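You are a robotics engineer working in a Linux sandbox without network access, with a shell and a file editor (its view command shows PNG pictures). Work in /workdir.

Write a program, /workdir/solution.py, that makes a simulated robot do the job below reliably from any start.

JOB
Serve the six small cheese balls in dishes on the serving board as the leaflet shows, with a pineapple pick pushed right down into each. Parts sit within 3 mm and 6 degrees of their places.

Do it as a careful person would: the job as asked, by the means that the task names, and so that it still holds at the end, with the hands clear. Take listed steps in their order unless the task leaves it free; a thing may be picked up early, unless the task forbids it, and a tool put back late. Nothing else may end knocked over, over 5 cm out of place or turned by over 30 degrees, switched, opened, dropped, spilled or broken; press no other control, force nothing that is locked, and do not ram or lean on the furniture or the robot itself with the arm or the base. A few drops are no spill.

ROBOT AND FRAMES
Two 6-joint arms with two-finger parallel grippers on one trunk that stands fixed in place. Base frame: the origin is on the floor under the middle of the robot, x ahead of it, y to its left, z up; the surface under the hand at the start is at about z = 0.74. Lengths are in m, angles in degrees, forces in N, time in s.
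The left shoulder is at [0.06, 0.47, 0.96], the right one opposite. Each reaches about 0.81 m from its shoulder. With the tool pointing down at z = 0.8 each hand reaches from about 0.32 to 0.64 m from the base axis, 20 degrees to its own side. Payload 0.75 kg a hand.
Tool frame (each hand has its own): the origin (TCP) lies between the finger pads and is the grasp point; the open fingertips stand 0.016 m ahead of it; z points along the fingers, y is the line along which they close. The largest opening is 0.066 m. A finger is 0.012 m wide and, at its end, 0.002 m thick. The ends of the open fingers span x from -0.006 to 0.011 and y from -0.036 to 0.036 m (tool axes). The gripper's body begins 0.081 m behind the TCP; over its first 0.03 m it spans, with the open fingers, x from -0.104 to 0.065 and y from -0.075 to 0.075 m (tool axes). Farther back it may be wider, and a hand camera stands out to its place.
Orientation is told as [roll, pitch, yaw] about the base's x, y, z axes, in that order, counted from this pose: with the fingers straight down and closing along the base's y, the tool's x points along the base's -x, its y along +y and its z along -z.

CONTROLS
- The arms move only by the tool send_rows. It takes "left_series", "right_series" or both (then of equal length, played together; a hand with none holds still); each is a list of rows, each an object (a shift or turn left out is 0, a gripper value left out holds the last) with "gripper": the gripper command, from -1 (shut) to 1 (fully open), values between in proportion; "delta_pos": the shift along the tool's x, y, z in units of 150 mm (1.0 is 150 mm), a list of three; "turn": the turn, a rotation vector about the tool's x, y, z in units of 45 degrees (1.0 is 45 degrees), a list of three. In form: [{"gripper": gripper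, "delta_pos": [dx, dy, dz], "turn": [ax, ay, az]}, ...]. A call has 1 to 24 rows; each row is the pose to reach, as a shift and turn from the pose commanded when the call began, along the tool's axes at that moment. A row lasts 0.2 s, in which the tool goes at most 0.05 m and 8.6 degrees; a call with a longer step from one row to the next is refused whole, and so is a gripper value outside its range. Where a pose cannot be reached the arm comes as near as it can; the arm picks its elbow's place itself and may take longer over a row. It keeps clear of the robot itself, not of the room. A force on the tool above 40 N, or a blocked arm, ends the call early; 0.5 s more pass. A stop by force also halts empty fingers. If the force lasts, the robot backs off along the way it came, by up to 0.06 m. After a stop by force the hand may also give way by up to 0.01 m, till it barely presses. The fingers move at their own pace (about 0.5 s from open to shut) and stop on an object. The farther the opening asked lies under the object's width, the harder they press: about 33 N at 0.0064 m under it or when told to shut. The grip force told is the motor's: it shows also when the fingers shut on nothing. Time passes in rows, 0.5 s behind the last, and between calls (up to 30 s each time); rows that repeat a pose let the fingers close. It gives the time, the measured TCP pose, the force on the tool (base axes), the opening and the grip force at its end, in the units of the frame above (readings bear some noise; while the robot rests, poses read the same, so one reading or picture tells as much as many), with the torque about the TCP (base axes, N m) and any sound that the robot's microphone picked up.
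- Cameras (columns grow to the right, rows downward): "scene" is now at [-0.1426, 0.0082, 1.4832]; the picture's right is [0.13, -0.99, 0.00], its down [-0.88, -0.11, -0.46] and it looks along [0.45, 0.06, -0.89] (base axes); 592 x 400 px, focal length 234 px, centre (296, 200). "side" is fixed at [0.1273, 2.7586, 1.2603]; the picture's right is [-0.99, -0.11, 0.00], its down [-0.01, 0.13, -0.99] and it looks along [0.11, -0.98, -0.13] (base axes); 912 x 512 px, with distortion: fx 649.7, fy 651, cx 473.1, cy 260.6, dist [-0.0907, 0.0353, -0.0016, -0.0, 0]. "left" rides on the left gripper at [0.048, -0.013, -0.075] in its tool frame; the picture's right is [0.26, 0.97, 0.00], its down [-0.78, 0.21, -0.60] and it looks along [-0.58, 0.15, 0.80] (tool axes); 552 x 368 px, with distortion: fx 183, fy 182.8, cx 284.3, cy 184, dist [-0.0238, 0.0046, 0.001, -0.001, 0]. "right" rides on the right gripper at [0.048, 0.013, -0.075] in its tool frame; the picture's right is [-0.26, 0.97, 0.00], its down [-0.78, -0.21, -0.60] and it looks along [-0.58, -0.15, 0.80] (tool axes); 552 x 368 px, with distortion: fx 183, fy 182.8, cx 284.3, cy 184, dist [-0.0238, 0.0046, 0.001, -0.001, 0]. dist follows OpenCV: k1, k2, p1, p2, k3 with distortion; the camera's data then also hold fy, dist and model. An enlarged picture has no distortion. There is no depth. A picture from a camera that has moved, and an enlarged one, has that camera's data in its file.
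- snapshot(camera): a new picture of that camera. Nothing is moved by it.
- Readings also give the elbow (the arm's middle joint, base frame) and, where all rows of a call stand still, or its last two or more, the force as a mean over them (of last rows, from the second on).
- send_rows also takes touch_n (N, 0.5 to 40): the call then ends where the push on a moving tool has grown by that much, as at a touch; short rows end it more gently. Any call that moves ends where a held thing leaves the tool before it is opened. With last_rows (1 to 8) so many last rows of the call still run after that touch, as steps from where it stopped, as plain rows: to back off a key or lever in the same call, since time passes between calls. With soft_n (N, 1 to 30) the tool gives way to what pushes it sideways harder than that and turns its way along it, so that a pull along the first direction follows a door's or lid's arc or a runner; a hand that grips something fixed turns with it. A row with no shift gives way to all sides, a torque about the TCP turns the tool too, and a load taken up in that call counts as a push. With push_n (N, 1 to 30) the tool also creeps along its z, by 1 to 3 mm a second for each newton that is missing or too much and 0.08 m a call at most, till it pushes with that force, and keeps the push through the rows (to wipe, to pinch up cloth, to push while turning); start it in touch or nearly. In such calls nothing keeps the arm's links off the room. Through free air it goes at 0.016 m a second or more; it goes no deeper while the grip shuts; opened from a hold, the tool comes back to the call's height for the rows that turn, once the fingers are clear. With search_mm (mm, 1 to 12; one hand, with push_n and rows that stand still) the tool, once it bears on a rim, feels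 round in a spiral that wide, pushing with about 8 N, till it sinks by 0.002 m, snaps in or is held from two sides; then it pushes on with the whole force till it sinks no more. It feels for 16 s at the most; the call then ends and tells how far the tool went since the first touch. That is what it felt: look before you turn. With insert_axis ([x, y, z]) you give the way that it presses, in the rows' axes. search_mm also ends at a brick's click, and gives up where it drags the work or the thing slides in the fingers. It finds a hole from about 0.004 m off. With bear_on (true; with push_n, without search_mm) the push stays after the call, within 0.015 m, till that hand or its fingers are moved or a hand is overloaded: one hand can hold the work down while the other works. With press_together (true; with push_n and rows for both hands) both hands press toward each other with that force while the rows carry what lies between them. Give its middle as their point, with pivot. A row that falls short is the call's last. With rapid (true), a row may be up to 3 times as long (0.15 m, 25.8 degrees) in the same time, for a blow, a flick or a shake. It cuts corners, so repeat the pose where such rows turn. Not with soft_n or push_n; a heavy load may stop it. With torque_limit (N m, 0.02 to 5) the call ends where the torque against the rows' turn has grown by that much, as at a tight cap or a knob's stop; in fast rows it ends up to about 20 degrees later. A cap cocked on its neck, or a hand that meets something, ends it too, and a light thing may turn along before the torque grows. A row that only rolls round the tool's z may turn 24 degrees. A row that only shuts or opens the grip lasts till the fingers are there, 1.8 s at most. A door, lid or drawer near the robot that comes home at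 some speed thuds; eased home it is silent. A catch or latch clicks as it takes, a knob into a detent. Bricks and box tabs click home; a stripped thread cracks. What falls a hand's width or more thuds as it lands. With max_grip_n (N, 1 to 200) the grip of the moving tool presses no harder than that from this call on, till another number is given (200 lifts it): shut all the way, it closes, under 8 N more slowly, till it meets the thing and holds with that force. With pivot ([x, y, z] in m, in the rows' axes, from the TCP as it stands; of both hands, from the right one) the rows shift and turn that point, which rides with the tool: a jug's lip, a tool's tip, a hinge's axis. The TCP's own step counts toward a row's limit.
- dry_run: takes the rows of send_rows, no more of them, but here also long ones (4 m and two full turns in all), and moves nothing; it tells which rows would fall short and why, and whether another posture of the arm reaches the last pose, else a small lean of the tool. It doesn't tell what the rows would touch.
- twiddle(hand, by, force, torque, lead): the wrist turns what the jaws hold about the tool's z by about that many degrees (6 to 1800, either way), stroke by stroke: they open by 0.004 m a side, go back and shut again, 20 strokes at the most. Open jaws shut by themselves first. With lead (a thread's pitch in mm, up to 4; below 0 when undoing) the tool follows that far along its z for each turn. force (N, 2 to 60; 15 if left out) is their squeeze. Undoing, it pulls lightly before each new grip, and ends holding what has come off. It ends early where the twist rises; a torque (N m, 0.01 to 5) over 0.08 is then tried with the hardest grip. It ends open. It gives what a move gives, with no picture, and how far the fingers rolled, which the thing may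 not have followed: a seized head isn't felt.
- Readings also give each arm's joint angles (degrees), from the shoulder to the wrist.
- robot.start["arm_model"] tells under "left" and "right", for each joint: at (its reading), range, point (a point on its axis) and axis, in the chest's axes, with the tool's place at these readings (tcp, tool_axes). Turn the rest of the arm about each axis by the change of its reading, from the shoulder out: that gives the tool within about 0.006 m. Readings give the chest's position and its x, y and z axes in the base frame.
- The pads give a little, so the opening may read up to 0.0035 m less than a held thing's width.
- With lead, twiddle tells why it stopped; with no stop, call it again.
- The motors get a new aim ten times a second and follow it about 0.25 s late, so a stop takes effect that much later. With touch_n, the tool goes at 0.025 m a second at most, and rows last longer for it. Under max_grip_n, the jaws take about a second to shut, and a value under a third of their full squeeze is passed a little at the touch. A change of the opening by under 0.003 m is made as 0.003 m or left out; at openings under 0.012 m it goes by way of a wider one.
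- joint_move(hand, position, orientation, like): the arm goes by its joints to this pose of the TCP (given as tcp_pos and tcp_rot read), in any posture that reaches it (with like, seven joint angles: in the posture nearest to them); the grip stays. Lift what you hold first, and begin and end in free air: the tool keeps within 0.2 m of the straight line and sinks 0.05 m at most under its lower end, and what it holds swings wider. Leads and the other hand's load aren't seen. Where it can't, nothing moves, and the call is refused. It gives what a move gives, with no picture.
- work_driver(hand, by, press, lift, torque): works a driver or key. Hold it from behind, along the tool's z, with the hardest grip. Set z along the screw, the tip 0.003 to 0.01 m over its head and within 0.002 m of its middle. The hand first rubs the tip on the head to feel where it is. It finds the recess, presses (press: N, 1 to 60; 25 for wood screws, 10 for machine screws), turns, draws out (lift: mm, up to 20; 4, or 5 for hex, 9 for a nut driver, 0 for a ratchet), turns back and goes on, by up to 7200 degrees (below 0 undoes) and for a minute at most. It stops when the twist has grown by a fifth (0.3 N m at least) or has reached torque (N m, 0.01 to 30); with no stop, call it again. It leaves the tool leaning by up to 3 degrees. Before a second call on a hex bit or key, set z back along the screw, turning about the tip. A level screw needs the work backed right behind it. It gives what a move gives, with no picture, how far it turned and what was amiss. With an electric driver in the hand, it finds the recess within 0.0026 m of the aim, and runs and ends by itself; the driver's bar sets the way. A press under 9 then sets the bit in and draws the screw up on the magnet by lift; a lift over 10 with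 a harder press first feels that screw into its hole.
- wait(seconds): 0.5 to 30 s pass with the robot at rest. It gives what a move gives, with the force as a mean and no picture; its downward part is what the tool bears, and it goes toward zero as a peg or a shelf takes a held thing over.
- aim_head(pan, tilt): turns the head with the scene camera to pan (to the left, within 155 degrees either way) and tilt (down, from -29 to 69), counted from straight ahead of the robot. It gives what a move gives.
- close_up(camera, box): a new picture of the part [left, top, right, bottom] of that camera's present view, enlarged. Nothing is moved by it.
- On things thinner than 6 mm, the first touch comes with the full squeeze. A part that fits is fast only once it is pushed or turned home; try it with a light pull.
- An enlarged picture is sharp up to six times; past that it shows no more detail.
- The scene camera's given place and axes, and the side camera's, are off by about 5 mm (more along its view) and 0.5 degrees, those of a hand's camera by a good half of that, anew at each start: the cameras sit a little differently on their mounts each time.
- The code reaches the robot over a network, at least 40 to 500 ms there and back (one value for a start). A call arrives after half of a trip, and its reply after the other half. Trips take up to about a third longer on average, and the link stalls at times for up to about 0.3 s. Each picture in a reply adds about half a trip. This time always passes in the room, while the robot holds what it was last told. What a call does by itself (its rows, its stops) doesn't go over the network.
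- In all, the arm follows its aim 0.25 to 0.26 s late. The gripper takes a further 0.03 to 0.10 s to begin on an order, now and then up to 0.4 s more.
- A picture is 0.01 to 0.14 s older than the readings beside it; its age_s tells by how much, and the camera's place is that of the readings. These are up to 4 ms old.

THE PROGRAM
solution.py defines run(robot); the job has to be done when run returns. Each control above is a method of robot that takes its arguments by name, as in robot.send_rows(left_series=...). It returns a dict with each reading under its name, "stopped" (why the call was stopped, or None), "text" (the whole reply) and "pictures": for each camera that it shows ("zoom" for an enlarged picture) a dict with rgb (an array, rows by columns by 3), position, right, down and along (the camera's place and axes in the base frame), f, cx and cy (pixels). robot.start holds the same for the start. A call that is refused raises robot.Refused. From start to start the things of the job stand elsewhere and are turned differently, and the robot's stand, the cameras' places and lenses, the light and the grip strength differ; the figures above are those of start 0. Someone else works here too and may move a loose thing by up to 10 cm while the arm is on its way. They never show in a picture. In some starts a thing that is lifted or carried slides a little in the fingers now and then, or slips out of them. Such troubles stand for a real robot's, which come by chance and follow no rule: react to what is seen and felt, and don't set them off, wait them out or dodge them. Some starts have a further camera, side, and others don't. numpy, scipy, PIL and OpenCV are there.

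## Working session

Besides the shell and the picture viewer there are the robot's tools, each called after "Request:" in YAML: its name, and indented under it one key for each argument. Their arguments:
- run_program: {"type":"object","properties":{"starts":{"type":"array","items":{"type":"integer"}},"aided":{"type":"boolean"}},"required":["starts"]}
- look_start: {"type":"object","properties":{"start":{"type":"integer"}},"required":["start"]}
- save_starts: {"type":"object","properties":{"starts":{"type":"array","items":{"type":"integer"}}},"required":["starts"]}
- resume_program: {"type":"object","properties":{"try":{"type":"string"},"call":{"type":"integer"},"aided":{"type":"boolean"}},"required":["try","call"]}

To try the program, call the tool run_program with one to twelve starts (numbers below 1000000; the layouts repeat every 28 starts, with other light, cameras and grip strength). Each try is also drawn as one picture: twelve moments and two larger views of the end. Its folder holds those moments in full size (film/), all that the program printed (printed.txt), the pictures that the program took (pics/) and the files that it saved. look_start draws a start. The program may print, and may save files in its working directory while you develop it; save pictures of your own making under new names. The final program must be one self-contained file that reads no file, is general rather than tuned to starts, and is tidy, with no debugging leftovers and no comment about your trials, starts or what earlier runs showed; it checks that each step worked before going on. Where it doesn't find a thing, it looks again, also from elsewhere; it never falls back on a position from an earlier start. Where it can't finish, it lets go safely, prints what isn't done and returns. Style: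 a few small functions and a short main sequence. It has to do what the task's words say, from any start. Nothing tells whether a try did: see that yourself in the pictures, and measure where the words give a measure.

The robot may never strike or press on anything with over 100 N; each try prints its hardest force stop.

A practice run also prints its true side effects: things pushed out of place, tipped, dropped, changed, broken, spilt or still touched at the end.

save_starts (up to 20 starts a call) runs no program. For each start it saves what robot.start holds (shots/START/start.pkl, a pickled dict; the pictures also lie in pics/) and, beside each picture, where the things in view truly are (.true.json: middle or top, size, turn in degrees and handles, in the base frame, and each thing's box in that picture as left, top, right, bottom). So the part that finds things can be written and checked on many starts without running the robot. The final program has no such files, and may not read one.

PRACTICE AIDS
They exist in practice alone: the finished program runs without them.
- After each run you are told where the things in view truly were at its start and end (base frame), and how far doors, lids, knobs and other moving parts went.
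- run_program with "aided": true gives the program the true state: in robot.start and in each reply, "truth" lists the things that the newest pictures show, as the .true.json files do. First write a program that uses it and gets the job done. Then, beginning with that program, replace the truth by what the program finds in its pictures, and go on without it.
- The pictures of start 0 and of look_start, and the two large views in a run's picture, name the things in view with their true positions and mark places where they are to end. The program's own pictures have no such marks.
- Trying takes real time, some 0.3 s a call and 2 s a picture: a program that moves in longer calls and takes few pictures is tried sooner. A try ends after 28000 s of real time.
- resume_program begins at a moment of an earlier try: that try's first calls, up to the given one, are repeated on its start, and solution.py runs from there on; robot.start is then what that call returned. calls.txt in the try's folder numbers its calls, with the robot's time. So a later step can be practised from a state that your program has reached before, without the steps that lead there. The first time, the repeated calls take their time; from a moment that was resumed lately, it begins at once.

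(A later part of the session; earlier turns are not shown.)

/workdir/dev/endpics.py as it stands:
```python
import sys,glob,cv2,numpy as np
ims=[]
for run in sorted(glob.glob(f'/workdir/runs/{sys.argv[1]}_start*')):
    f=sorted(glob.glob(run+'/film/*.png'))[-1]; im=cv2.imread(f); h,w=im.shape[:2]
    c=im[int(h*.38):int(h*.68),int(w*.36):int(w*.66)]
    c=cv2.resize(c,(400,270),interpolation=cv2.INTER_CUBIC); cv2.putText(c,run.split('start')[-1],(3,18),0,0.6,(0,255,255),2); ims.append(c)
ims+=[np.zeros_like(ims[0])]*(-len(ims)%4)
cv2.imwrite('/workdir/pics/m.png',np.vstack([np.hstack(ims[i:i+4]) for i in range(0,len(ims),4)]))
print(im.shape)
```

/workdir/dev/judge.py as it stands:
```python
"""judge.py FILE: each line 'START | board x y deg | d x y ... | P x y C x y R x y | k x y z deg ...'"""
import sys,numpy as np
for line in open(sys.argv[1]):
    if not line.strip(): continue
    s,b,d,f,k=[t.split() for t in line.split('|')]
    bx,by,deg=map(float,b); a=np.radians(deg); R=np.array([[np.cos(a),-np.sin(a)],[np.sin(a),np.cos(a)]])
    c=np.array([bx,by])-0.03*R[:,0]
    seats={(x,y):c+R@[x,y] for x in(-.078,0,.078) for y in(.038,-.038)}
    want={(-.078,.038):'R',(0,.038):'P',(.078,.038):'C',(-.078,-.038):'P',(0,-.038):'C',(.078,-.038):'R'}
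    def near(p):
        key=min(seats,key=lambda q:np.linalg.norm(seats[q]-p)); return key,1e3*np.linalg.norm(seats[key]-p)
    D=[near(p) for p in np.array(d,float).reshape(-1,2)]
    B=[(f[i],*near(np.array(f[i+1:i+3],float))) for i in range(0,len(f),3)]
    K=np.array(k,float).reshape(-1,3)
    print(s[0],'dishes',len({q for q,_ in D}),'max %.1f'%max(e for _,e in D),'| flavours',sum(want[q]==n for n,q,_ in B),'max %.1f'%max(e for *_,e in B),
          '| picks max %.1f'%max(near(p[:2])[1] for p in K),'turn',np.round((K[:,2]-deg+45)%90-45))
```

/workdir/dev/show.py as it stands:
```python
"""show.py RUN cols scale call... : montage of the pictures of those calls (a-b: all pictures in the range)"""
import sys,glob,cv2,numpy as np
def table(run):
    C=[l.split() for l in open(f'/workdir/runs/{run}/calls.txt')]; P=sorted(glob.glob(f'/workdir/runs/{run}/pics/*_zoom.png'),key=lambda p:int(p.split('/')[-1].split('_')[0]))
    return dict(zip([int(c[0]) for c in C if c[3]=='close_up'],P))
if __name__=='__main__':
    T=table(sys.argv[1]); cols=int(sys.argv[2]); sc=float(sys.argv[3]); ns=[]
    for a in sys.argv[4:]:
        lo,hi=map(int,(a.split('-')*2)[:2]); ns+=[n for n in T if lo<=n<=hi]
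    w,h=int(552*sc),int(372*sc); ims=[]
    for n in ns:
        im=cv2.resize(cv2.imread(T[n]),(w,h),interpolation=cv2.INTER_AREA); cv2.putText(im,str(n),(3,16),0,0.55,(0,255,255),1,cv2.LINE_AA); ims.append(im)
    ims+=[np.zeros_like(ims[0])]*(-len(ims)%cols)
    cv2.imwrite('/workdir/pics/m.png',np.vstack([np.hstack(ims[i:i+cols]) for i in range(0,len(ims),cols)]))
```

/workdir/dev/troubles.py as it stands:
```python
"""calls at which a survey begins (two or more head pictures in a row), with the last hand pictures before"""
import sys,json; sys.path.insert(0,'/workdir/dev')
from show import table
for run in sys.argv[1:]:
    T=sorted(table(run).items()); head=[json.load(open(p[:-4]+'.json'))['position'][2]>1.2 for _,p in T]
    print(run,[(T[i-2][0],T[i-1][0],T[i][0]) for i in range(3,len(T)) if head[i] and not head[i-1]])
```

Request:
run_program:
  starts: [449,450,454,460,467,468,469,472,474,479,489,493]

```text
start 449: the program ran to its end; ended at 1284 s after 683 calls; force stops 0; side effects: none; picture: runs/039_start449/film.png
truly, at the start (base frame, m): serving board middle [0.43, 0.02, 0.749], turned -90.0 degrees; tasting dish middle [0.293, 0.33, 0.749], turned 49.0 degrees; pecan cheese ball middle [0.328, -0.196, 0.762], turned -99.0 degrees; tasting dish middle [0.281, 0.08, 0.749], turned -31.0 degrees; chive cheese ball middle [0.399, -0.207, 0.762], turned -99.0 degrees; tasting dish middle [0.44, 0.309, 0.749], turned -9.0 degrees; paprika cheese ball middle [0.317, -0.263, 0.762], turned -99.0 degrees; tasting dish middle [0.415, 0.226, 0.749], turned -15.0 degrees; paprika cheese ball middle [0.307, -0.33, 0.762], turned -99.0 degrees; tasting dish middle [0.565, 0.276, 0.749], turned -79.0 degrees; pecan cheese ball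 middle [0.378, -0.341, 0.762], turned -99.0 degrees; tasting dish middle [0.577, 0.118, 0.749], turned -41.0 degrees; chive cheese ball middle [0.388, -0.274, 0.762], turned -99.0 degrees; pineapple pick middle [0.557, -0.166, 0.775], turned -82.0 degrees; pineapple pick middle [0.564, -0.211, 0.775], turned -82.0 degrees; pineapple pick middle [0.57, -0.255, 0.775], turned -82.0 degrees
truly, at the end (base frame, m): serving board middle [0.43, 0.02, 0.749], turned -90.0 degrees; tasting dish middle [0.391, 0.051, 0.76], turned 91.0 degrees; pecan cheese ball middle [0.392, 0.128, 0.775], turned -40.0 degrees; tasting dish middle [0.468, 0.129, 0.76], turned 20.0 degrees; chive cheese ball middle [0.469, -0.028, 0.775], turned -49.0 degrees; tasting dish middle [0.392, -0.027, 0.76], turned -88.0 degrees; paprika cheese ball middle [0.468, 0.129, 0.775], turned -131.0 degrees; tasting dish middle [0.468, 0.051, 0.76], turned 5.0 degrees; paprika cheese ball middle [0.391, -0.027, 0.775], turned -140.0 degrees; tasting dish middle [0.391, 0.129, 0.76], turned -130.0 degrees; pecan cheese ball middle [0.468, 0.049, 0.775], turned -20.0 degrees; tasting dish middle [0.468, -0.028, 0.76], turned -62.0 degrees; chive cheese ball middle [0.391, 0.051, 0.775], turned -19.0 degrees; pineapple pick middle [0.468, 0.049, 0.805], turned 0.0 degrees; pineapple pick middle [0.391, 0.051, 0.805], turned 0.0 degrees; pineapple pick middle [0.391, -0.027, 0.805], turned 0.0 degrees
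All six are served.

start 450: the program ran to its end; ended at 1734 s after 852 calls; force stops 0; side effects: none; picture: runs/039_start450/film.png
truly, at the start (base frame, m): serving board middle [0.45, 0.071, 0.749], turned 0.0 degrees; tasting dish middle [0.285, 0.372, 0.749], turned -61.0 degrees; pecan cheese ball middle [0.327, -0.2, 0.762], turned -91.0 degrees; tasting dish middle [0.287, 0.215, 0.749], turned 163.0 degrees; chive cheese ball middle [0.399, -0.202, 0.762], turned -91.0 degrees; tasting dish middle [0.406, 0.443, 0.749], turned 170.0 degrees; paprika cheese ball middle [0.326, -0.268, 0.762], turned -91.0 degrees; tasting dish middle [0.404, 0.294, 0.749], turned -5.0 degrees; paprika cheese ball middle [0.324, -0.336, 0.762], turned -91.0 degrees; tasting dish middle [0.507, 0.427, 0.749], turned -107.0 degrees; pecan cheese ball middle [0.396, -0.338, 0.762], turned -91.0 degrees; tasting dish middle [0.591, 0.21, 0.749], turned -29.0 degrees; chive cheese ball middle [0.398, -0.27, 0.762], turned -91.0 degrees; pineapple pick middle [0.558, -0.113, 0.775], turned -101.0 degrees; pineapple pick middle [0.549, -0.157, 0.775], turned -101.0 degrees; pineapple pick middle [0.54, -0.202, 0.775], turned -101.0 degrees
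truly, at the end (base frame, m): serving board middle [0.449, 0.07, 0.749], turned 0.0 degrees; tasting dish middle [0.498, 0.108, 0.76], turned -22.0 degrees; pecan cheese ball middle [0.419, 0.108, 0.775], turned -32.0 degrees; tasting dish middle [0.341, 0.033, 0.76], turned -161.0 degrees; chive cheese ball middle [0.497, 0.109, 0.775], turned -104.0 degrees; tasting dish middle [0.419, 0.033, 0.76], turned 161.0 degrees; paprika cheese ball middle [0.497, 0.033, 0.775], turned -130.0 degrees; tasting dish middle [0.42, 0.108, 0.76], turned 16.0 degrees; paprika cheese ball middle [-0.157, -0.069, 0.062], turned 173.0 degrees; tasting dish middle [0.496, 0.033, 0.76], turned -177.0 degrees; pecan cheese ball middle [0.342, 0.033, 0.775], turned 0.0 degrees; tasting dish middle [0.342, 0.108, 0.76], turned -130.0 degrees; chive cheese ball middle [0.418, 0.033, 0.775], turned -108.0 degrees; pineapple pick middle [0.558, -0.113, 0.775], turned -101.0 degrees; pineapple pick middle [0.549, -0.157, 0.775], turned -101.0 degrees; pineapple pick middle [0.54, -0.202, 0.775], turned -101.0 degrees
Trouble: the fingers missed the dish
Trouble: stopped in row 9 (right hand): the held thing left the tool; the commanded pose is now the measured one
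Trouble: the paprika ball is not where it was seen
Trouble: no paprika ball is found
Trouble: no paprika ball is found
Trouble: no paprika ball is found
Trouble: no paprika ball is found
Trouble: no paprika ball is found
Trouble: no paprika ball is found
Trouble: no paprika ball is found
Not done: the paprika ball on seats [1], and the steps after it.

start 454: the program ran to its end; ended at 1645 s after 909 calls; force stops 0; side effects: none; picture: runs/039_start454/film.png
truly, at the start (base frame, m): serving board middle [0.419, 0.028, 0.749], turned 152.0 degrees; tasting dish middle [0.297, 0.417, 0.749], turned -88.0 degrees; pecan cheese ball middle [0.335, -0.169, 0.762], turned -87.0 degrees; tasting dish middle [0.305, 0.322, 0.749], turned 162.0 degrees; chive cheese ball middle [0.406, -0.165, 0.762], turned -87.0 degrees; tasting dish middle [0.45, 0.406, 0.749], turned 33.0 degrees; paprika cheese ball middle [0.339, -0.237, 0.762], turned -87.0 degrees; tasting dish middle [0.386, 0.235, 0.749], turned 84.0 degrees; paprika cheese ball middle [0.342, -0.305, 0.762], turned -87.0 degrees; tasting dish middle [0.579, 0.362, 0.749], turned 45.0 degrees; pecan cheese ball middle [0.414, -0.3, 0.762], turned -87.0 degrees; tasting dish middle [0.496, 0.255, 0.749], turned 40.0 degrees; chive cheese ball middle [0.41, -0.232, 0.762], turned -87.0 degrees; pineapple pick middle [0.513, -0.195, 0.775], turned -72.0 degrees; pineapple pick middle [0.527, -0.238, 0.775], turned -72.0 degrees; pineapple pick middle [0.541, -0.28, 0.775], turned -72.0 degrees
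truly, at the end (base frame, m): serving board middle [0.419, 0.028, 0.749], turned 152.0 degrees; tasting dish middle [0.358, 0.016, 0.76], turned -71.0 degrees; pecan cheese ball middle [0.533, 0.012, 0.775], turned -130.0 degrees; tasting dish middle [0.463, 0.049, 0.76], turned -155.0 degrees; chive cheese ball middle [0.463, 0.048, 0.775], turned -102.0 degrees; tasting dish middle [0.394, 0.083, 0.76], turned 35.0 degrees; paprika cheese ball middle [0.393, 0.082, 0.775], turned -15.0 degrees; tasting dish middle [0.428, -0.02, 0.76], turned 105.0 degrees; paprika cheese ball middle [0.497, -0.055, 0.775], turned -29.0 degrees; tasting dish middle [0.497, -0.054, 0.76], turned -23.0 degrees; pecan cheese ball middle [0.427, -0.02, 0.775], turned -13.0 degrees; tasting dish middle [0.534, 0.011, 0.76], turned 51.0 degrees; chive cheese ball middle [0.359, 0.015, 0.775], turned -17.0 degrees; pineapple pick middle [0.533, 0.012, 0.805], turned -28.0 degrees; pineapple pick middle [0.463, 0.048, 0.805], turned -28.0 degrees; pineapple pick middle [0.393, 0.082, 0.805], turned -28.0 degrees
Trouble: the hand does not get there
All six are served.

start 460: the program ran to its end; ended at 1620 s after 840 calls; force stops 0; side effects: none; picture: runs/039_start460/film.png
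truly, at the start (base frame, m): serving board middle [0.43, 0.041, 0.749], turned 6.0 degrees; tasting dish middle [0.263, 0.407, 0.749], turned -89.0 degrees; pecan cheese ball middle [0.33, -0.149, 0.762], turned -105.0 degrees; tasting dish middle [0.376, 0.365, 0.749], turned 56.0 degrees; chive cheese ball middle [0.4, -0.167, 0.762], turned -105.0 degrees; tasting dish middle [0.387, 0.49, 0.749], turned -7.0 degrees; paprika cheese ball middle [0.313, -0.214, 0.762], turned -105.0 degrees; tasting dish middle [0.389, 0.214, 0.749], turned -77.0 degrees; paprika cheese ball middle [0.296, -0.28, 0.762], turned -105.0 degrees; tasting dish middle [0.519, 0.341, 0.749], turned 14.0 degrees; pecan cheese ball middle [0.365, -0.298, 0.762], turned -105.0 degrees; tasting dish middle [0.488, 0.253, 0.749], turned -60.0 degrees; chive cheese ball middle [0.382, -0.233, 0.762], turned -105.0 degrees; pineapple pick middle [0.609, -0.182, 0.775], turned -110.0 degrees; pineapple pick middle [0.594, -0.224, 0.775], turned -110.0 degrees; pineapple pick middle [0.579, -0.267, 0.775], turned -110.0 degrees
truly, at the end (base frame, m): serving board middle [0.43, 0.04, 0.749], turned 6.0 degrees; tasting dish middle [0.473, 0.082, 0.76], turned -44.0 degrees; pecan cheese ball middle [0.397, 0.075, 0.775], turned -58.0 degrees; tasting dish middle [0.328, -0.008, 0.76], turned 67.0 degrees; chive cheese ball middle [0.474, 0.084, 0.775], turned -28.0 degrees; tasting dish middle [0.405, 0.0, 0.76], turned -11.0 degrees; paprika cheese ball middle [0.482, 0.008, 0.775], turned -58.0 degrees; tasting dish middle [0.395, 0.075, 0.76], turned -51.0 degrees; paprika cheese ball middle [0.319, 0.067, 0.775], turned -127.0 degrees; tasting dish middle [0.482, 0.007, 0.76],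 turned 12.0 degrees; pecan cheese ball middle [0.328, -0.009, 0.775], turned -15.0 degrees; tasting dish middle [0.318, 0.066, 0.76], turned -87.0 degrees; chive cheese ball middle [0.404, -0.001, 0.775], turned -129.0 degrees; pineapple pick middle [0.319, 0.067, 0.805], turned 7.0 degrees; pineapple pick middle [0.328, -0.009, 0.805], turned 6.0 degrees; pineapple pick middle [0.404, -0.001, 0.805], turned 7.0 degrees
Trouble: stopped in row 7 (left hand): the held thing left the tool; the commanded pose is now the measured one
Trouble: stopped in row 9 (right hand): the held thing left the tool; the commanded pose is now the measured one
Trouble: stopped in row 13 (right hand): the held thing left the tool; the commanded pose is now the measured one
All six are served.

start 467: the program ran to its end; ended at 1655 s after 814 calls; force stops 0; side effects: none; picture: runs/039_start467/film.png
truly, at the start (base frame, m): serving board middle [0.356, 0.037, 0.749], turned 6.0 degrees; tasting dish middle [0.264, 0.316, 0.749], turned 173.0 degrees; pecan cheese ball middle [0.324, -0.269, 0.762], turned -100.0 degrees; tasting dish middle [0.224, 0.186, 0.749], turned 110.0 degrees; chive cheese ball middle [0.395, -0.282, 0.762], turned -100.0 degrees; tasting dish middle [0.351, 0.349, 0.749], turned -52.0 degrees; paprika cheese ball middle [0.312, -0.336, 0.762], turned -100.0 degrees; tasting dish middle [0.412, 0.192, 0.749], turned 169.0 degrees; paprika cheese ball middle [0.3, -0.403, 0.762], turned -100.0 degrees; tasting dish middle [0.492, 0.399, 0.749], turned -76.0 degrees; pecan cheese ball middle [0.371, -0.416, 0.762], turned -100.0 degrees; tasting dish middle [0.499, 0.219, 0.749], turned -1.0 degrees; chive cheese ball middle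 [0.383, -0.349, 0.762], turned -100.0 degrees; pineapple pick middle [0.491, -0.177, 0.775], turned -80.0 degrees; pineapple pick middle [0.498, -0.221, 0.775], turned -80.0 degrees; pineapple pick middle [0.506, -0.266, 0.775], turned -80.0 degrees
truly, at the end (base frame, m): serving board middle [0.355, 0.039, 0.749], turned 5.0 degrees; tasting dish middle [0.327, -0.001, 0.76], turned -163.0 degrees; pecan cheese ball middle [0.251, -0.008, 0.775], turned -45.0 degrees; tasting dish middle [0.407, 0.006, 0.76], turned -124.0 degrees; chive cheese ball middle [0.399, 0.081, 0.775], turned -26.0 degrees; tasting dish middle [0.398, 0.082, 0.76], turned -127.0 degrees; paprika cheese ball middle [0.242, 0.066, 0.775], turned -39.0 degrees; tasting dish middle [0.243, 0.067, 0.76], turned 29.0 degrees; paprika cheese ball middle [0.406, 0.006, 0.775], turned -137.0 degrees; tasting dish middle [0.321, 0.073, 0.76], turned -111.0 degrees; pecan cheese ball middle [0.321, 0.073, 0.775], turned 9.0 degrees; tasting dish middle [0.252, -0.009, 0.76], turned -47.0 degrees; chive cheese ball middle [0.328, -0.002, 0.775], turned -15.0 degrees; pineapple pick middle [0.399, 0.081, 0.805], turned 5.0 degrees; pineapple pick middle [0.251, -0.008, 0.805], turned 95.0 degrees; pineapple pick middle [0.242, 0.066, 0.805], turned -84.0 degrees
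Trouble: the part does not show between the fingers
Trouble: the part does not show between the fingers
All six are served.

start 468: the program ran to its end; ended at 1722 s after 903 calls; force stops 0; side effects: none; picture: runs/039_start468/film.png
truly, at the start (base frame, m): serving board middle [0.486, 0.053, 0.749], turned 133.0 degrees; tasting dish middle [0.366, 0.434, 0.749], turned 146.0 degrees; pecan cheese ball middle [0.367, -0.214, 0.762], turned -92.0 degrees; tasting dish middle [0.375, 0.338, 0.749], turned 171.0 degrees; chive cheese ball middle [0.439, -0.217, 0.762], turned -92.0 degrees; tasting dish middle [0.58, 0.393, 0.749], turned 163.0 degrees; paprika cheese ball middle [0.364, -0.282, 0.762], turned -92.0 degrees; tasting dish middle [0.5, 0.295, 0.749], turned -90.0 degrees; paprika cheese ball middle [0.361, -0.35, 0.762], turned -92.0 degrees; tasting dish middle [0.779, 0.367, 0.749], turned 112.0 degrees; pecan cheese ball middle [0.433, -0.353, 0.762], turned -92.0 degrees; tasting dish middle [0.598, 0.306, 0.749], turned 78.0 degrees; chive cheese ball middle [0.436, -0.285, 0.762], turned -92.0 degrees; pineapple pick middle [0.605, -0.219, 0.775], turned -109.0 degrees; pineapple pick middle [0.591, -0.262, 0.775], turned -109.0 degrees; pineapple pick middle [0.576, -0.304, 0.775], turned -109.0 degrees
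truly, at the end (base frame, m): serving board middle [0.486, 0.053, 0.749], turned 133.0 degrees; tasting dish middle [0.424, 0.061, 0.76], turned 61.0 degrees; pecan cheese ball middle [0.587, 0.001, 0.775], turned -36.0 degrees; tasting dish middle [0.48, 0.115, 0.76], turned 114.0 degrees; chive cheese ball middle [0.533, 0.059, 0.775], turned -100.0 degrees; tasting dish middle [0.533, -0.051, 0.76], turned 114.0 degrees; paprika cheese ball middle [0.533, -0.051, 0.775], turned -125.0 degrees; tasting dish middle [0.533, 0.059, 0.76], turned -116.0 degrees; paprika cheese ball middle [0.48, 0.115, 0.775], turned -141.0 degrees; tasting dish middle [0.479, 0.006, 0.76], turned -6.0 degrees; pecan cheese ball middle [0.478, 0.006, 0.775], turned -113.0 degrees; tasting dish middle [0.588, 0.002, 0.76], turned 24.0 degrees; chive cheese ball middle [0.425, 0.062, 0.775], turned -109.0 degrees; pineapple pick middle [0.533, -0.051, 0.805], turned -46.0 degrees; pineapple pick middle [0.478, 0.006, 0.805], turned -46.0 degrees; pineapple pick middle [0.425, 0.062, 0.805], turned -47.0 degrees
Trouble: no hand can bring the dish to its seat
Trouble: no hand can bring the dish to its seat
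Trouble: no hand can bring the dish to its seat
Trouble: stopped in row 9 (right hand): the held thing left the tool; the commanded pose is now the measured one
All six are served.

start 469: the program ran to its end; ended at 1235 s after 639 calls; force stops 0; side effects: none; picture: runs/039_start469/film.png
truly, at the start (base frame, m): serving board middle [0.441, 0.008, 0.749], turned -15.0 degrees; tasting dish middle [0.276, 0.348, 0.749], turned -96.0 degrees; pecan cheese ball middle [0.327, -0.195, 0.762], turned -85.0 degrees; tasting dish middle [0.292, 0.209, 0.749], turned -149.0 degrees; chive cheese ball middle [0.399, -0.189, 0.762], turned -85.0 degrees; tasting dish middle [0.381, 0.432, 0.749], turned 24.0 degrees; paprika cheese ball middle [0.333, -0.263, 0.762], turned -85.0 degrees; tasting dish middle [0.435, 0.23, 0.749], turned -110.0 degrees; paprika cheese ball middle [0.338, -0.331, 0.762], turned -85.0 degrees; tasting dish middle [0.623, 0.354, 0.749], turned 56.0 degrees; pecan cheese ball middle [0.41, -0.325, 0.762], turned -85.0 degrees; tasting dish middle [0.564, 0.215, 0.749], turned -80.0 degrees; chive cheese ball middle [0.405, -0.257, 0.762], turned -85.0 degrees; pineapple pick middle [0.561, -0.154, 0.775], turned -96.0 degrees; pineapple pick middle [0.557, -0.199, 0.775], turned -96.0 degrees; pineapple pick middle [0.552, -0.244, 0.775], turned -96.0 degrees
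truly, at the end (base frame, m): serving board middle [0.44, 0.008, 0.749], turned -15.0 degrees; tasting dish middle [0.495, 0.031, 0.76], turned -61.0 degrees; pecan cheese ball middle [0.326, 0.0, 0.775], turned -21.0 degrees; tasting dish middle [0.421, 0.054, 0.76], turned -93.0 degrees; chive cheese ball middle [0.496, 0.032, 0.775], turned -120.0 degrees; tasting dish middle [0.401, -0.019, 0.76], turned 28.0 degrees; paprika cheese ball middle [0.346, 0.073, 0.775], turned -112.0 degrees; tasting dish middle [0.326, 0.0, 0.76], turned -107.0 degrees; paprika cheese ball middle [0.477, -0.041, 0.775], turned -120.0 degrees; tasting dish middle [0.346, 0.073, 0.76], turned 0.0 degrees; pecan cheese ball middle [0.42, 0.053, 0.775], turned 0.0 degrees; tasting dish middle [0.477, -0.041, 0.76], turned -126.0 degrees; chive cheese ball middle [0.401, -0.02, 0.775], turned -110.0 degrees; pineapple pick middle [0.346, 0.073, 0.805], turned -106.0 degrees; pineapple pick middle [0.326, 0.0, 0.805], turned -15.0 degrees; pineapple pick middle [0.496, 0.032, 0.805], turned -15.0 degrees
Trouble: the hand does not get there
All six are served.

start 472: the program ran to its end; ended at 1415 s after 714 calls; force stops 0; side effects: none; picture: runs/039_start472/film.png
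truly, at the start (base frame, m): serving board middle [0.421, 0.043, 0.749], turned -148.0 degrees; tasting dish middle [0.267, 0.422, 0.749], turned 110.0 degrees; pecan cheese ball middle [0.331, -0.169, 0.762], turned -97.0 degrees; tasting dish middle [0.365, 0.248, 0.749], turned -39.0 degrees; chive cheese ball middle [0.403, -0.178, 0.762], turned -97.0 degrees; tasting dish middle [0.395, 0.399, 0.749], turned -84.0 degrees; paprika cheese ball middle [0.323, -0.236, 0.762], turned -97.0 degrees; tasting dish middle [0.553, 0.249, 0.749], turned -93.0 degrees; paprika cheese ball middle [0.314, -0.304, 0.762], turned -97.0 degrees; tasting dish middle [0.466, 0.284, 0.749], turned 142.0 degrees; pecan cheese ball middle [0.385, -0.313, 0.762], turned -97.0 degrees; chive cheese ball middle [0.394, -0.246, 0.762], turned -97.0 degrees; pineapple pick middle [0.542, -0.177, 0.775], turned -94.0 degrees; pineapple pick middle [0.539, -0.222, 0.775], turned -94.0 degrees; pineapple pick middle [0.536, -0.267, 0.775], turned -94.0 degrees; pineapple pick middle [0.533, -0.312, 0.775], turned -94.0 degrees
truly, at the end (base frame, m): serving board middle [0.421, 0.043, 0.749], turned -147.0 degrees; tasting dish middle [0.466, 0.028, 0.76], turned 152.0 degrees; pecan cheese ball middle [0.492, 0.134, 0.775], turned -105.0 degrees; tasting dish middle [0.492, 0.134, 0.76], turned 12.0 degrees; chive cheese ball middle [0.425, 0.092, 0.775], turned -45.0 degrees; tasting dish middle [0.401, -0.014, 0.76], turned -71.0 degrees; paprika cheese ball middle [0.532, 0.07, 0.775], turned -2.0 degrees; tasting dish middle [0.359, 0.048, 0.76], turned -139.0 degrees; paprika cheese ball middle [0.359, 0.049, 0.775], turned -125.0 degrees; tasting dish middle [0.425,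 0.093, 0.76], turned 152.0 degrees; pecan cheese ball middle [0.466, 0.028, 0.775], turned -14.0 degrees; tasting dish middle [0.532, 0.069, 0.76], turned 41.0 degrees; chive cheese ball middle [0.4, -0.015, 0.775], turned -35.0 degrees; pineapple pick middle [0.359, 0.049, 0.805], turned -57.0 degrees; pineapple pick middle [0.466, 0.028, 0.805], turned -58.0 degrees; pineapple pick middle [0.425, 0.092, 0.805], turned -58.0 degrees
All six are served.

start 474: the program ran to its end; ended at 1566 s after 764 calls; force stops 0; side effects: none; picture: runs/039_start474/film.png
truly, at the start (base frame, m): serving board middle [0.346, 0.022, 0.749], turned -179.0 degrees; tasting dish middle [0.239, 0.406, 0.749], turned 114.0 degrees; pecan cheese ball middle [0.249, -0.284, 0.762], turned -67.0 degrees; tasting dish middle [0.218, 0.18, 0.749], turned 145.0 degrees; chive cheese ball middle [0.315, -0.255, 0.762], turned -67.0 degrees; tasting dish middle [0.342, 0.391, 0.749], turned -43.0 degrees; paprika cheese ball middle [0.275, -0.346, 0.762], turned -67.0 degrees; tasting dish middle [0.326, 0.231, 0.749], turned -57.0 degrees; paprika cheese ball middle [0.302, -0.409, 0.762], turned -67.0 degrees; tasting dish middle [0.493, 0.386, 0.749], turned -51.0 degrees; pecan cheese ball middle [0.368, -0.381, 0.762], turned -67.0 degrees; tasting dish middle [0.461, 0.206, 0.749], turned -126.0 degrees; chive cheese ball middle [0.342, -0.318, 0.762], turned -67.0 degrees; pineapple pick middle [0.489, -0.107, 0.775], turned -93.0 degrees; pineapple pick middle [0.487, -0.152, 0.775], turned -93.0 degrees; pineapple pick middle [0.484, -0.197, 0.775], turned -93.0 degrees
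truly, at the end (base frame, m): serving board middle [0.346, 0.022, 0.749], turned -179.0 degrees; tasting dish middle [0.453, -0.013, 0.76], turned 164.0 degrees; pecan cheese ball middle [0.377, -0.016, 0.775], turned -15.0 degrees; tasting dish middle [0.377, -0.016, 0.76], turned -125.0 degrees; chive cheese ball middle [0.298, -0.017, 0.775], turned 11.0 degrees; tasting dish middle [0.453, 0.061, 0.76], turned -21.0 degrees; paprika cheese ball middle [0.454, -0.015, 0.775], turned -106.0 degrees; tasting dish middle [0.375, 0.061, 0.76], turned -116.0 degrees; paprika cheese ball middle [0.298, 0.059, 0.775], turned -66.0 degrees; tasting dish middle [0.299, -0.015, 0.76], turned -80.0 degrees; pecan cheese ball middle [0.454, 0.061, 0.775], turned 14.0 degrees; tasting dish middle [0.297, 0.06, 0.76], turned -176.0 degrees; chive cheese ball middle [0.377, 0.061, 0.775], turned 14.0 degrees; pineapple pick middle [0.298, 0.059, 0.805], turned -89.0 degrees; pineapple pick middle [0.298, -0.017, 0.805], turned 1.0 degrees; pineapple pick middle [0.377, -0.016, 0.805], turned 1.0 degrees
Trouble: the fingers missed the dish
All six are served.

start 479: the program ran to its end; ended at 1536 s after 810 calls; force stops 0; side effects: none; picture: runs/039_start479/film.png
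truly, at the start (base frame, m): serving board middle [0.425, 0.085, 0.749], turned 24.0 degrees; tasting dish middle [0.356, 0.396, 0.749], turned -94.0 degrees; pecan cheese ball middle [0.298, -0.199, 0.762], turned -95.0 degrees; tasting dish middle [0.305, 0.31, 0.749], turned -47.0 degrees; chive cheese ball middle [0.37, -0.205, 0.762], turned -95.0 degrees; tasting dish middle [0.469, 0.355, 0.749], turned 6.0 degrees; paprika cheese ball middle [0.293, -0.267, 0.762], turned -95.0 degrees; tasting dish middle [0.436, 0.269, 0.749], turned -93.0 degrees; paprika cheese ball middle [0.287, -0.335, 0.762], turned -95.0 degrees; tasting dish middle [0.471, 0.454, 0.749], turned -145.0 degrees; pecan cheese ball middle [0.359, -0.341, 0.762], turned -95.0 degrees; tasting dish middle [0.652, 0.252, 0.749], turned 78.0 degrees; chive cheese ball middle [0.364, -0.273, 0.762], turned -95.0 degrees; pineapple pick middle [0.564, -0.202, 0.775], turned -95.0 degrees; pineapple pick middle [0.56, -0.247, 0.775], turned -95.0 degrees; pineapple pick middle [0.556, -0.292, 0.775], turned -95.0 degrees
truly, at the end (base frame, m): serving board middle [0.426, 0.084, 0.749], turned 25.0 degrees; tasting dish middle [0.344, 0.005, 0.76], turned -76.0 degrees; pecan cheese ball middle [0.344, 0.006, 0.775], turned -139.0 degrees; tasting dish middle [0.485, 0.071, 0.76], turned -3.0 degrees; chive cheese ball middle [0.454, 0.14, 0.775], turned -30.0 degrees; tasting dish middle [0.312, 0.073, 0.76], turned -20.0 degrees; paprika cheese ball middle [0.484, 0.071, 0.775], turned -135.0 degrees; tasting dish middle [0.383, 0.106, 0.76], turned -139.0 degrees; paprika cheese ball middle [0.313, 0.073, 0.775], turned -120.0 degrees; tasting dish middle [0.414, 0.036, 0.76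], turned -151.0 degrees; pecan cheese ball middle [0.384, 0.106, 0.775], turned 1.0 degrees; tasting dish middle [0.454, 0.139, 0.76], turned 93.0 degrees; chive cheese ball middle [0.413, 0.036, 0.775], turned -22.0 degrees; pineapple pick middle [0.384, 0.106, 0.805], turned -66.0 degrees; pineapple pick middle [0.413, 0.036, 0.805], turned -66.0 degrees; pineapple pick middle [0.344, 0.006, 0.805], turned -66.0 degrees
All six are served.

start 489: the program ran to its end; ended at 1801 s after 904 calls; force stops 0; side effects: none; picture: runs/039_start489/film.png
truly, at the start (base frame, m): serving board middle [0.528, 0.038, 0.749], turned -26.0 degrees; tasting dish middle [0.501, 0.329, 0.749], turned 118.0 degrees; pecan cheese ball middle [0.453, -0.197, 0.762], turned -118.0 degrees; tasting dish middle [0.401, 0.274, 0.749], turned -90.0 degrees; chive cheese ball middle [0.517, -0.23, 0.762], turned -118.0 degrees; tasting dish middle [0.553, 0.424, 0.749], turned -89.0 degrees; paprika cheese ball middle [0.421, -0.257, 0.762], turned -118.0 degrees; tasting dish middle [0.584, 0.237, 0.749], turned -177.0 degrees; paprika cheese ball middle [0.389, -0.317, 0.762], turned -118.0 degrees; tasting dish middle [0.608, 0.323, 0.749], turned -92.0 degrees; pecan cheese ball middle [0.453, -0.35, 0.762], turned -118.0 degrees; tasting dish middle [0.719, 0.323, 0.749], turned 9.0 degrees; chive cheese ball middle [0.485, -0.29, 0.762], turned -118.0 degrees; pineapple pick middle [0.635, -0.188, 0.775], turned -89.0 degrees; pineapple pick middle [0.636, -0.233, 0.775], turned -89.0 degrees; pineapple pick middle [0.636, -0.278, 0.775], turned -89.0 degrees
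truly, at the end (base frame, m): serving board middle [0.527, 0.038, 0.749], turned -26.0 degrees; tasting dish middle [0.482, 0.017, 0.76], turned 61.0 degrees; pecan cheese ball middle [0.516, 0.087, 0.775], turned -72.0 degrees; tasting dish middle [0.445, 0.12, 0.76], turned -62.0 degrees; chive cheese ball middle [0.586, 0.052, 0.775], turned -111.0 degrees; tasting dish middle [0.412, 0.049, 0.76], turned -127.0 degrees; paprika cheese ball middle [0.447, 0.119, 0.775], turned -143.0 degrees; tasting dish middle [0.516, 0.087, 0.76], turned 171.0 degrees; paprika cheese ball middle [0.552, -0.018, 0.775], turned -146.0 degrees; tasting dish middle [0.586, 0.052, 0.76], turned -86.0 degrees; pecan cheese ball middle [0.413, 0.05, 0.775], turned -48.0 degrees; tasting dish middle [0.552, -0.017, 0.76], turned -27.0 degrees; chive cheese ball middle [0.481, 0.017, 0.775], turned -53.0 degrees; pineapple pick middle [0.413, 0.05, 0.805], turned -26.0 degrees; pineapple pick middle [0.481, 0.017, 0.805], turned -26.0 degrees; pineapple pick middle [0.552, -0.018, 0.805], turned -26.0 degrees
Trouble: the paprika ball is not where it was seen
All six are served.

start 493: the program ran to its end; ended at 1406 s after 762 calls; force stops 0; side effects: none; picture: runs/039_start493/film.png
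truly, at the start (base frame, m): serving board middle [0.415, 0.048, 0.749], turned -126.0 degrees; tasting dish middle [0.291, 0.355, 0.749], turned -1.0 degrees; pecan cheese ball middle [0.291, -0.267, 0.762], turned -69.0 degrees; tasting dish middle [0.319, 0.272, 0.749], turned -87.0 degrees; chive cheese ball middle [0.358, -0.241, 0.762], turned -69.0 degrees; tasting dish middle [0.418, 0.432, 0.749], turned 42.0 degrees; paprika cheese ball middle [0.315, -0.331, 0.762], turned -69.0 degrees; tasting dish middle [0.419, 0.324, 0.749], turned 28.0 degrees; paprika cheese ball middle [0.34, -0.394, 0.762], turned -69.0 degrees; tasting dish middle [0.508, 0.437, 0.749], turned 168.0 degrees; pecan cheese ball middle [0.407, -0.368, 0.762], turned -69.0 degrees; tasting dish middle [0.516, 0.303, 0.749], turned -29.0 degrees; chive cheese ball middle [0.383, -0.305, 0.762], turned -69.0 degrees; pineapple pick middle [0.55, -0.167, 0.775], turned -92.0 degrees; pineapple pick middle [0.548, -0.212, 0.775], turned -92.0 degrees; pineapple pick middle [0.546, -0.257, 0.775], turned -92.0 degrees
truly, at the end (base frame, m): serving board middle [0.415, 0.048, 0.749], turned -126.0 degrees; tasting dish middle [0.462, 0.051, 0.76], turned 33.0 degrees; pecan cheese ball middle [0.462, 0.05, 0.775], turned -113.0 degrees; tasting dish middle [0.356, 0.033, 0.76], turned -62.0 degrees; chive cheese ball middle [0.403, 0.095, 0.775], turned 6.0 degrees; tasting dish middle [0.402, 0.095, 0.76], turned 45.0 degrees; paprika cheese ball middle [0.356, 0.033, 0.775], turned -99.0 degrees; tasting dish middle [0.416, -0.012, 0.76], turned 32.0 degrees; paprika cheese ball middle [0.509, 0.113, 0.775], turned 67.0 degrees; tasting dish middle [0.509, 0.112, 0.76],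 turned 162.0 degrees; pecan cheese ball middle [0.448, 0.158, 0.775], turned 49.0 degrees; tasting dish middle [0.449, 0.158, 0.76], turned -31.0 degrees; chive cheese ball middle [0.416, -0.013, 0.775], turned 5.0 degrees; pineapple pick middle [0.356, 0.033, 0.805], turned -36.0 degrees; pineapple pick middle [0.462, 0.05, 0.805], turned -36.0 degrees; pineapple pick middle [0.403, 0.095, 0.805], turned -36.0 degrees
Trouble: the fingers missed the dish
All six are served.
```

```bash
cd /workdir; cmp solution.py dev/main_v13.py && echo same; cat > dev/ends/039.txt <<'EOF'
449|0.43 0.02 -90|0.391 0.051 0.468 0.129 0.392 -0.027 0.468 0.051 0.391 0.129 0.468 -0.028|P 0.392 0.128 C 0.469 -0.028 R 0.468 0.129 R 0.391 -0.027 P 0.468 0.049 C 0.391 0.051|0.468 0.049 0 0.391 0.051 0 0.391 -0.027 0
454|0.419 0.028 152|0.358 0.016 0.463 0.049 0.394 0.083 0.428 -0.02 0.497 -0.054 0.534 0.011|P 0.533 0.012 C 0.463 0.048 R 0.393 0.082 R 0.497 -0.055 P 0.427 -0.02 C 0.359 0.015|0.533 0.012 -28 0.463 0.048 -28 0.393 0.082 -28
460|0.43 0.04 6|0.473 0.082 0.328 -0.008 0.405 0.0 0.395 0.075 0.482 0.007 0.318 0.066|P 0.397 0.075 C 0.474 0.084 R 0.482 0.008 R 0.319 0.067 P 0.328 -0.009 C 0.404 -0.001|0.319 0.067 7 0.328 -0.009 6 0.404 -0.001 7
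467|0.355 0.039 5|0.327 -0.001 0.407 0.006 0.398 0.082 0.243 0.067 0.321 0.073 0.252 -0.009|P 0.251 -0.008 C 0.399 0.081 R 0.242 0.066 R 0.406 0.006 P 0.321 0.073 C 0.328 -0.002|0.399 0.081 5 0.251 -0.008 95 0.242 0.066 -84
468|0.486 0.053 133|0.424 0.061 0.48 0.115 0.533 -0.051 0.533 0.059 0.479 0.006 0.588 0.002|P 0.587 0.001 C 0.533 0.059 R 0.533 -0.051 R 0.48 0.115 P 0.478 0.006 C 0.425 0.062|0.533 -0.051 -46 0.478 0.006 -46 0.425 0.062 -47
469|0.44 0.008 -15|0.495 0.031 0.421 0.054 0.401 -0.019 0.326 0.0 0.346 0.073 0.477 -0.041|P 0.326 0.0 C 0.496 0.032 R 0.346 0.073 R 0.477 -0.041 P 0.42 0.053 C 0.401 -0.02|0.346 0.073 -106 0.326 0.0 -15 0.496 0.032 -15
472|0.421 0.043 -147|0.466 0.028 0.492 0.134 0.401 -0.014 0.359 0.048 0.425 0.093 0.532 0.069|P 0.492 0.134 C 0.425 0.092 R 0.532 0.07 R 0.359 0.049 P 0.466 0.028 C 0.4 -0.015|0.359 0.049 -57 0.466 0.028 -58 0.425 0.092 -58
474|0.346 0.022 -179|0.453 -0.013 0.377 -0.016 0.453 0.061 0.375 0.061 0.299 -0.015 0.297 0.06|P 0.377 -0.016 C 0.298 -0.017 R 0.454 -0.015 R 0.298 0.059 P 0.454 0.061 C 0.377 0.061|0.298 0.059 -89 0.298 -0.017 1 0.377 -0.016 1
479|0.426 0.084 25|0.344 0.005 0.485 0.071 0.312 0.073 0.383 0.106 0.414 0.036 0.454 0.139|P 0.344 0.006 C 0.454 0.14 R 0.484 0.071 R 0.313 0.073 P 0.384 0.106 C 0.413 0.036|0.384 0.106 -66 0.413 0.036 -66 0.344 0.006 -66
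489|0.527 0.038 -26|0.482 0.017 0.445 0.12 0.412 0.049 0.516 0.087 0.586 0.052 0.552 -0.017|P 0.516 0.087 C 0.586 0.052 R 0.447 0.119 R 0.552 -0.018 P 0.413 0.05 C 0.481 0.017|0.413 0.05 -26 0.481 0.017 -26 0.552 -0.018 -26
493|0.415 0.048 -126|0.462 0.051 0.356 0.033 0.402 0.095 0.416 -0.012 0.509 0.112 0.449 0.158|P 0.462 0.05 C 0.403 0.095 R 0.356 0.033 R 0.509 0.113 P 0.448 0.158 C 0.416 -0.013|0.356 0.033 -36 0.462 0.05 -36 0.403 0.095 -36
EOF
python3 dev/judge.py dev/ends/039.txt; cd dev; python3 troubles.py 039_start450 039_start454 039_start467 039_start469 039_start468; cd ..; python3 dev/endpics.py 039
```

```text
same
449 dishes 6 max 1.4 | flavours 6 max 1.4 | picks max 1.4 turn [0. 0. 0.]
454 dishes 6 max 2.3 | flavours 6 max 2.5 | picks max 2.5 turn [0. 0. 0.]
460 dishes 6 max 1.8 | flavours 6 max 1.4 | picks max 1.4 turn [1. 0. 1.]
467 dishes 6 max 1.8 | flavours 6 max 2.5 | picks max 2.5 turn [0. 0. 1.]
468 dishes 6 max 2.4 | flavours 6 max 2.4 | picks max 1.5 turn [1. 1. 0.]
469 dishes 6 max 1.9 | flavours 6 max 1.0 | picks max 0.8 turn [-1.  0.  0.]
472 dishes 6 max 1.9 | flavours 6 max 1.4 | picks max 1.1 turn [ 0. -1. -1.]
474 dishes 6 max 2.0 | flavours 6 max 1.7 | picks max 0.7 turn [0. 0. 0.]
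479 dishes 6 max 1.3 | flavours 6 max 2.1 | picks max 2.1 turn [-1. -1. -1.]
489 dishes 6 max 2.5 | flavours 6 max 2.4 | picks max 2.4 turn [0. 0. 0.]
493 dishes 6 max 1.9 | flavours 6 max 1.5 | picks max 1.5 turn [0. 0. 0.]
039_start450 [(47, 50, 56), (60, 64, 77), (212, 213, 218), (531, 540, 555), (575, 580, 587), (613, 619, 625), (651, 657, 663), (689, 695, 701), (727, 733, 739), (765, 771, 777), (803, 809, 815)]
039_start454 [(40, 43, 49), (184, 185, 190), (335, 339, 348), (562, 563, 568), (797, 798, 803), (833, 834, 840), (867, 868, 873)]
039_start467 [(39, 42, 48), (167, 168, 173), (197, 199, 204), (212, 214, 219), (264, 265, 271), (498, 499, 504), (769, 770, 775)]
039_start469 [(38, 41, 47), (170, 171, 181), (194, 195, 200), (376, 377, 382), (594, 595, 601)]
039_start468 [(48, 51, 57), (243, 244, 251), (305, 306, 311), (432, 441, 453), (580, 581, 586), (857, 858, 863)]
(400, 640, 3)
```

View /workdir/pics/m.png

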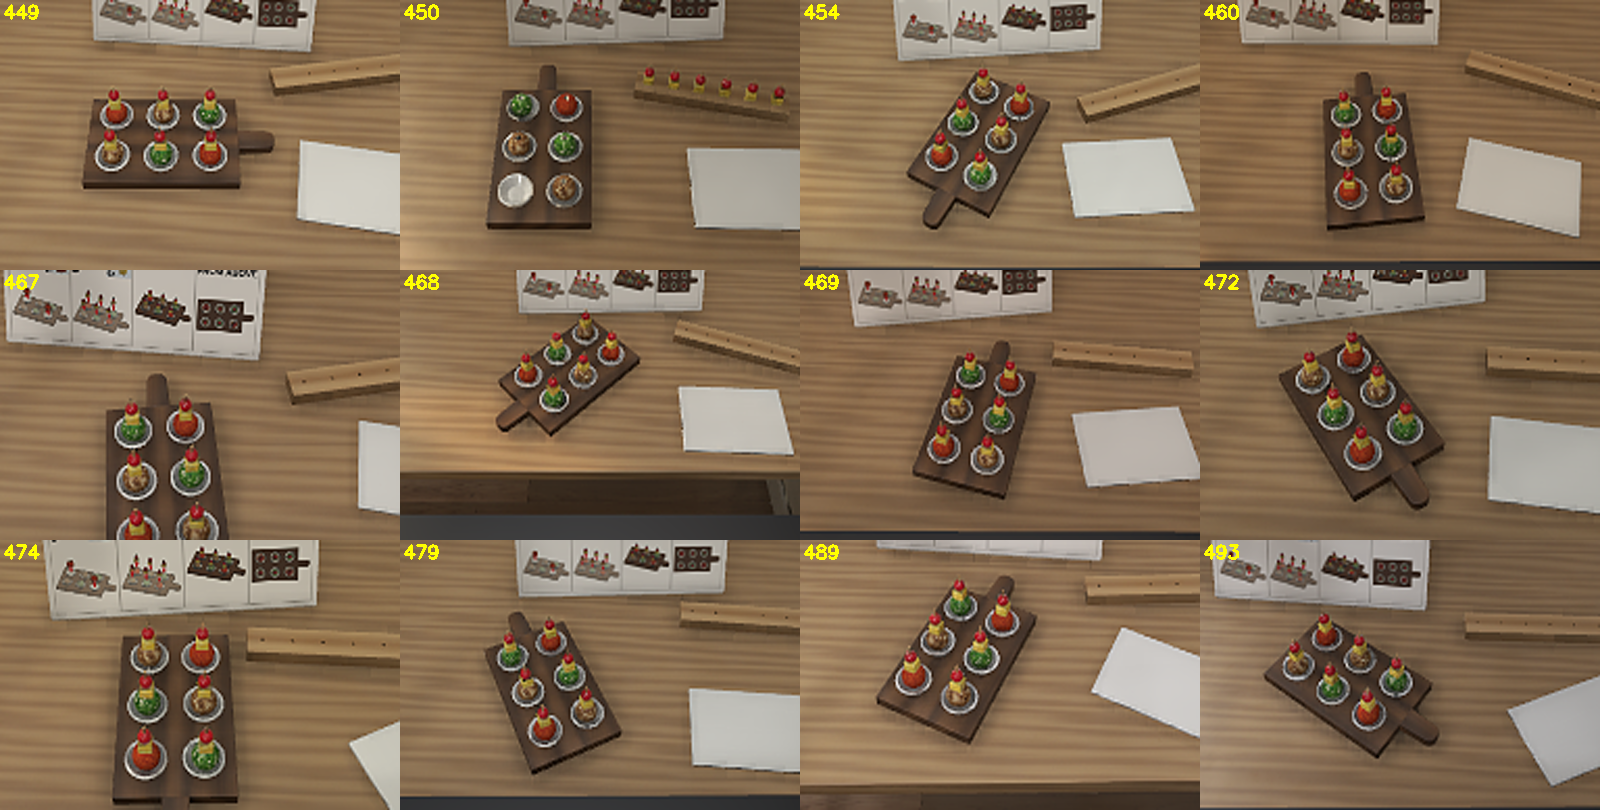

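```bash
cd /workdir/dev; cat > t81.py <<'EOF'
from show import *
ims=[]
for run,ns in (('039_start450',(540,556,558,560,564)),('039_start454',(335,339,348,351,351)),('039_start467',(197,199,214,264,265)),('039_start469',(170,171,182,186,195))):
    T=table(run)
    for n in ns:
        n=min(T,key=lambda k:abs(k-n)); im=cv2.resize(cv2.imread(T[n]),(320,214),interpolation=cv2.INTER_AREA); cv2.putText(im,run[-3:]+' '+str(n),(3,16),0,0.55,(0,255,255),1,cv2.LINE_AA); ims.append(im)
cv2.imwrite('/workdir/pics/m.png',np.vstack([np.hstack(ims[i:i+5]) for i in range(0,20,5)]))
EOF
python3 t81.py; sed -n '540,555p' ../runs/039_start450/calls.txt | tr '\n' ';'; echo; sed -n '339,348p' ../runs/039_start454/calls.txt | tr '\n' ';'; echo; sed -n '171,181p' ../runs/039_start469/calls.txt | tr '\n' ';'
```

```text
540 977.2 s close_up;541 979.2 s send_rows;542 981.4 s send_rows;543 983.0 s send_rows;544 984.6 s send_rows;545 986.2 s send_rows;546 988.1 s send_rows;547 990.6 s send_rows;548 994.0 s send_rows;549 995.0 s send_rows;550 997.5 s send_rows;551 999.3 s send_rows;552 1003.7 s send_rows;553 1006.7 s send_rows;554 1007.5 s joint_move;555 1007.6 s close_up;
339 615.6 s close_up;340 617.9 s send_rows;341 619.5 s send_rows;342 621.3 s send_rows;343 624.9 s send_rows;344 629.3 s send_rows;345 633.7 s send_rows;346 634.5 s send_rows;347 635.4 s joint_move;348 635.5 s close_up;
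171 349.1 s close_up;172 351.8 s send_rows;173 353.5 s send_rows;174 355.2 s send_rows;175 356.9 s send_rows;176 358.7 s send_rows;177 362.4 s send_rows;178 366.9 s send_rows;179 370.8 s send_rows;180 371.8 s joint_move;181 372.0 s close_up;
```

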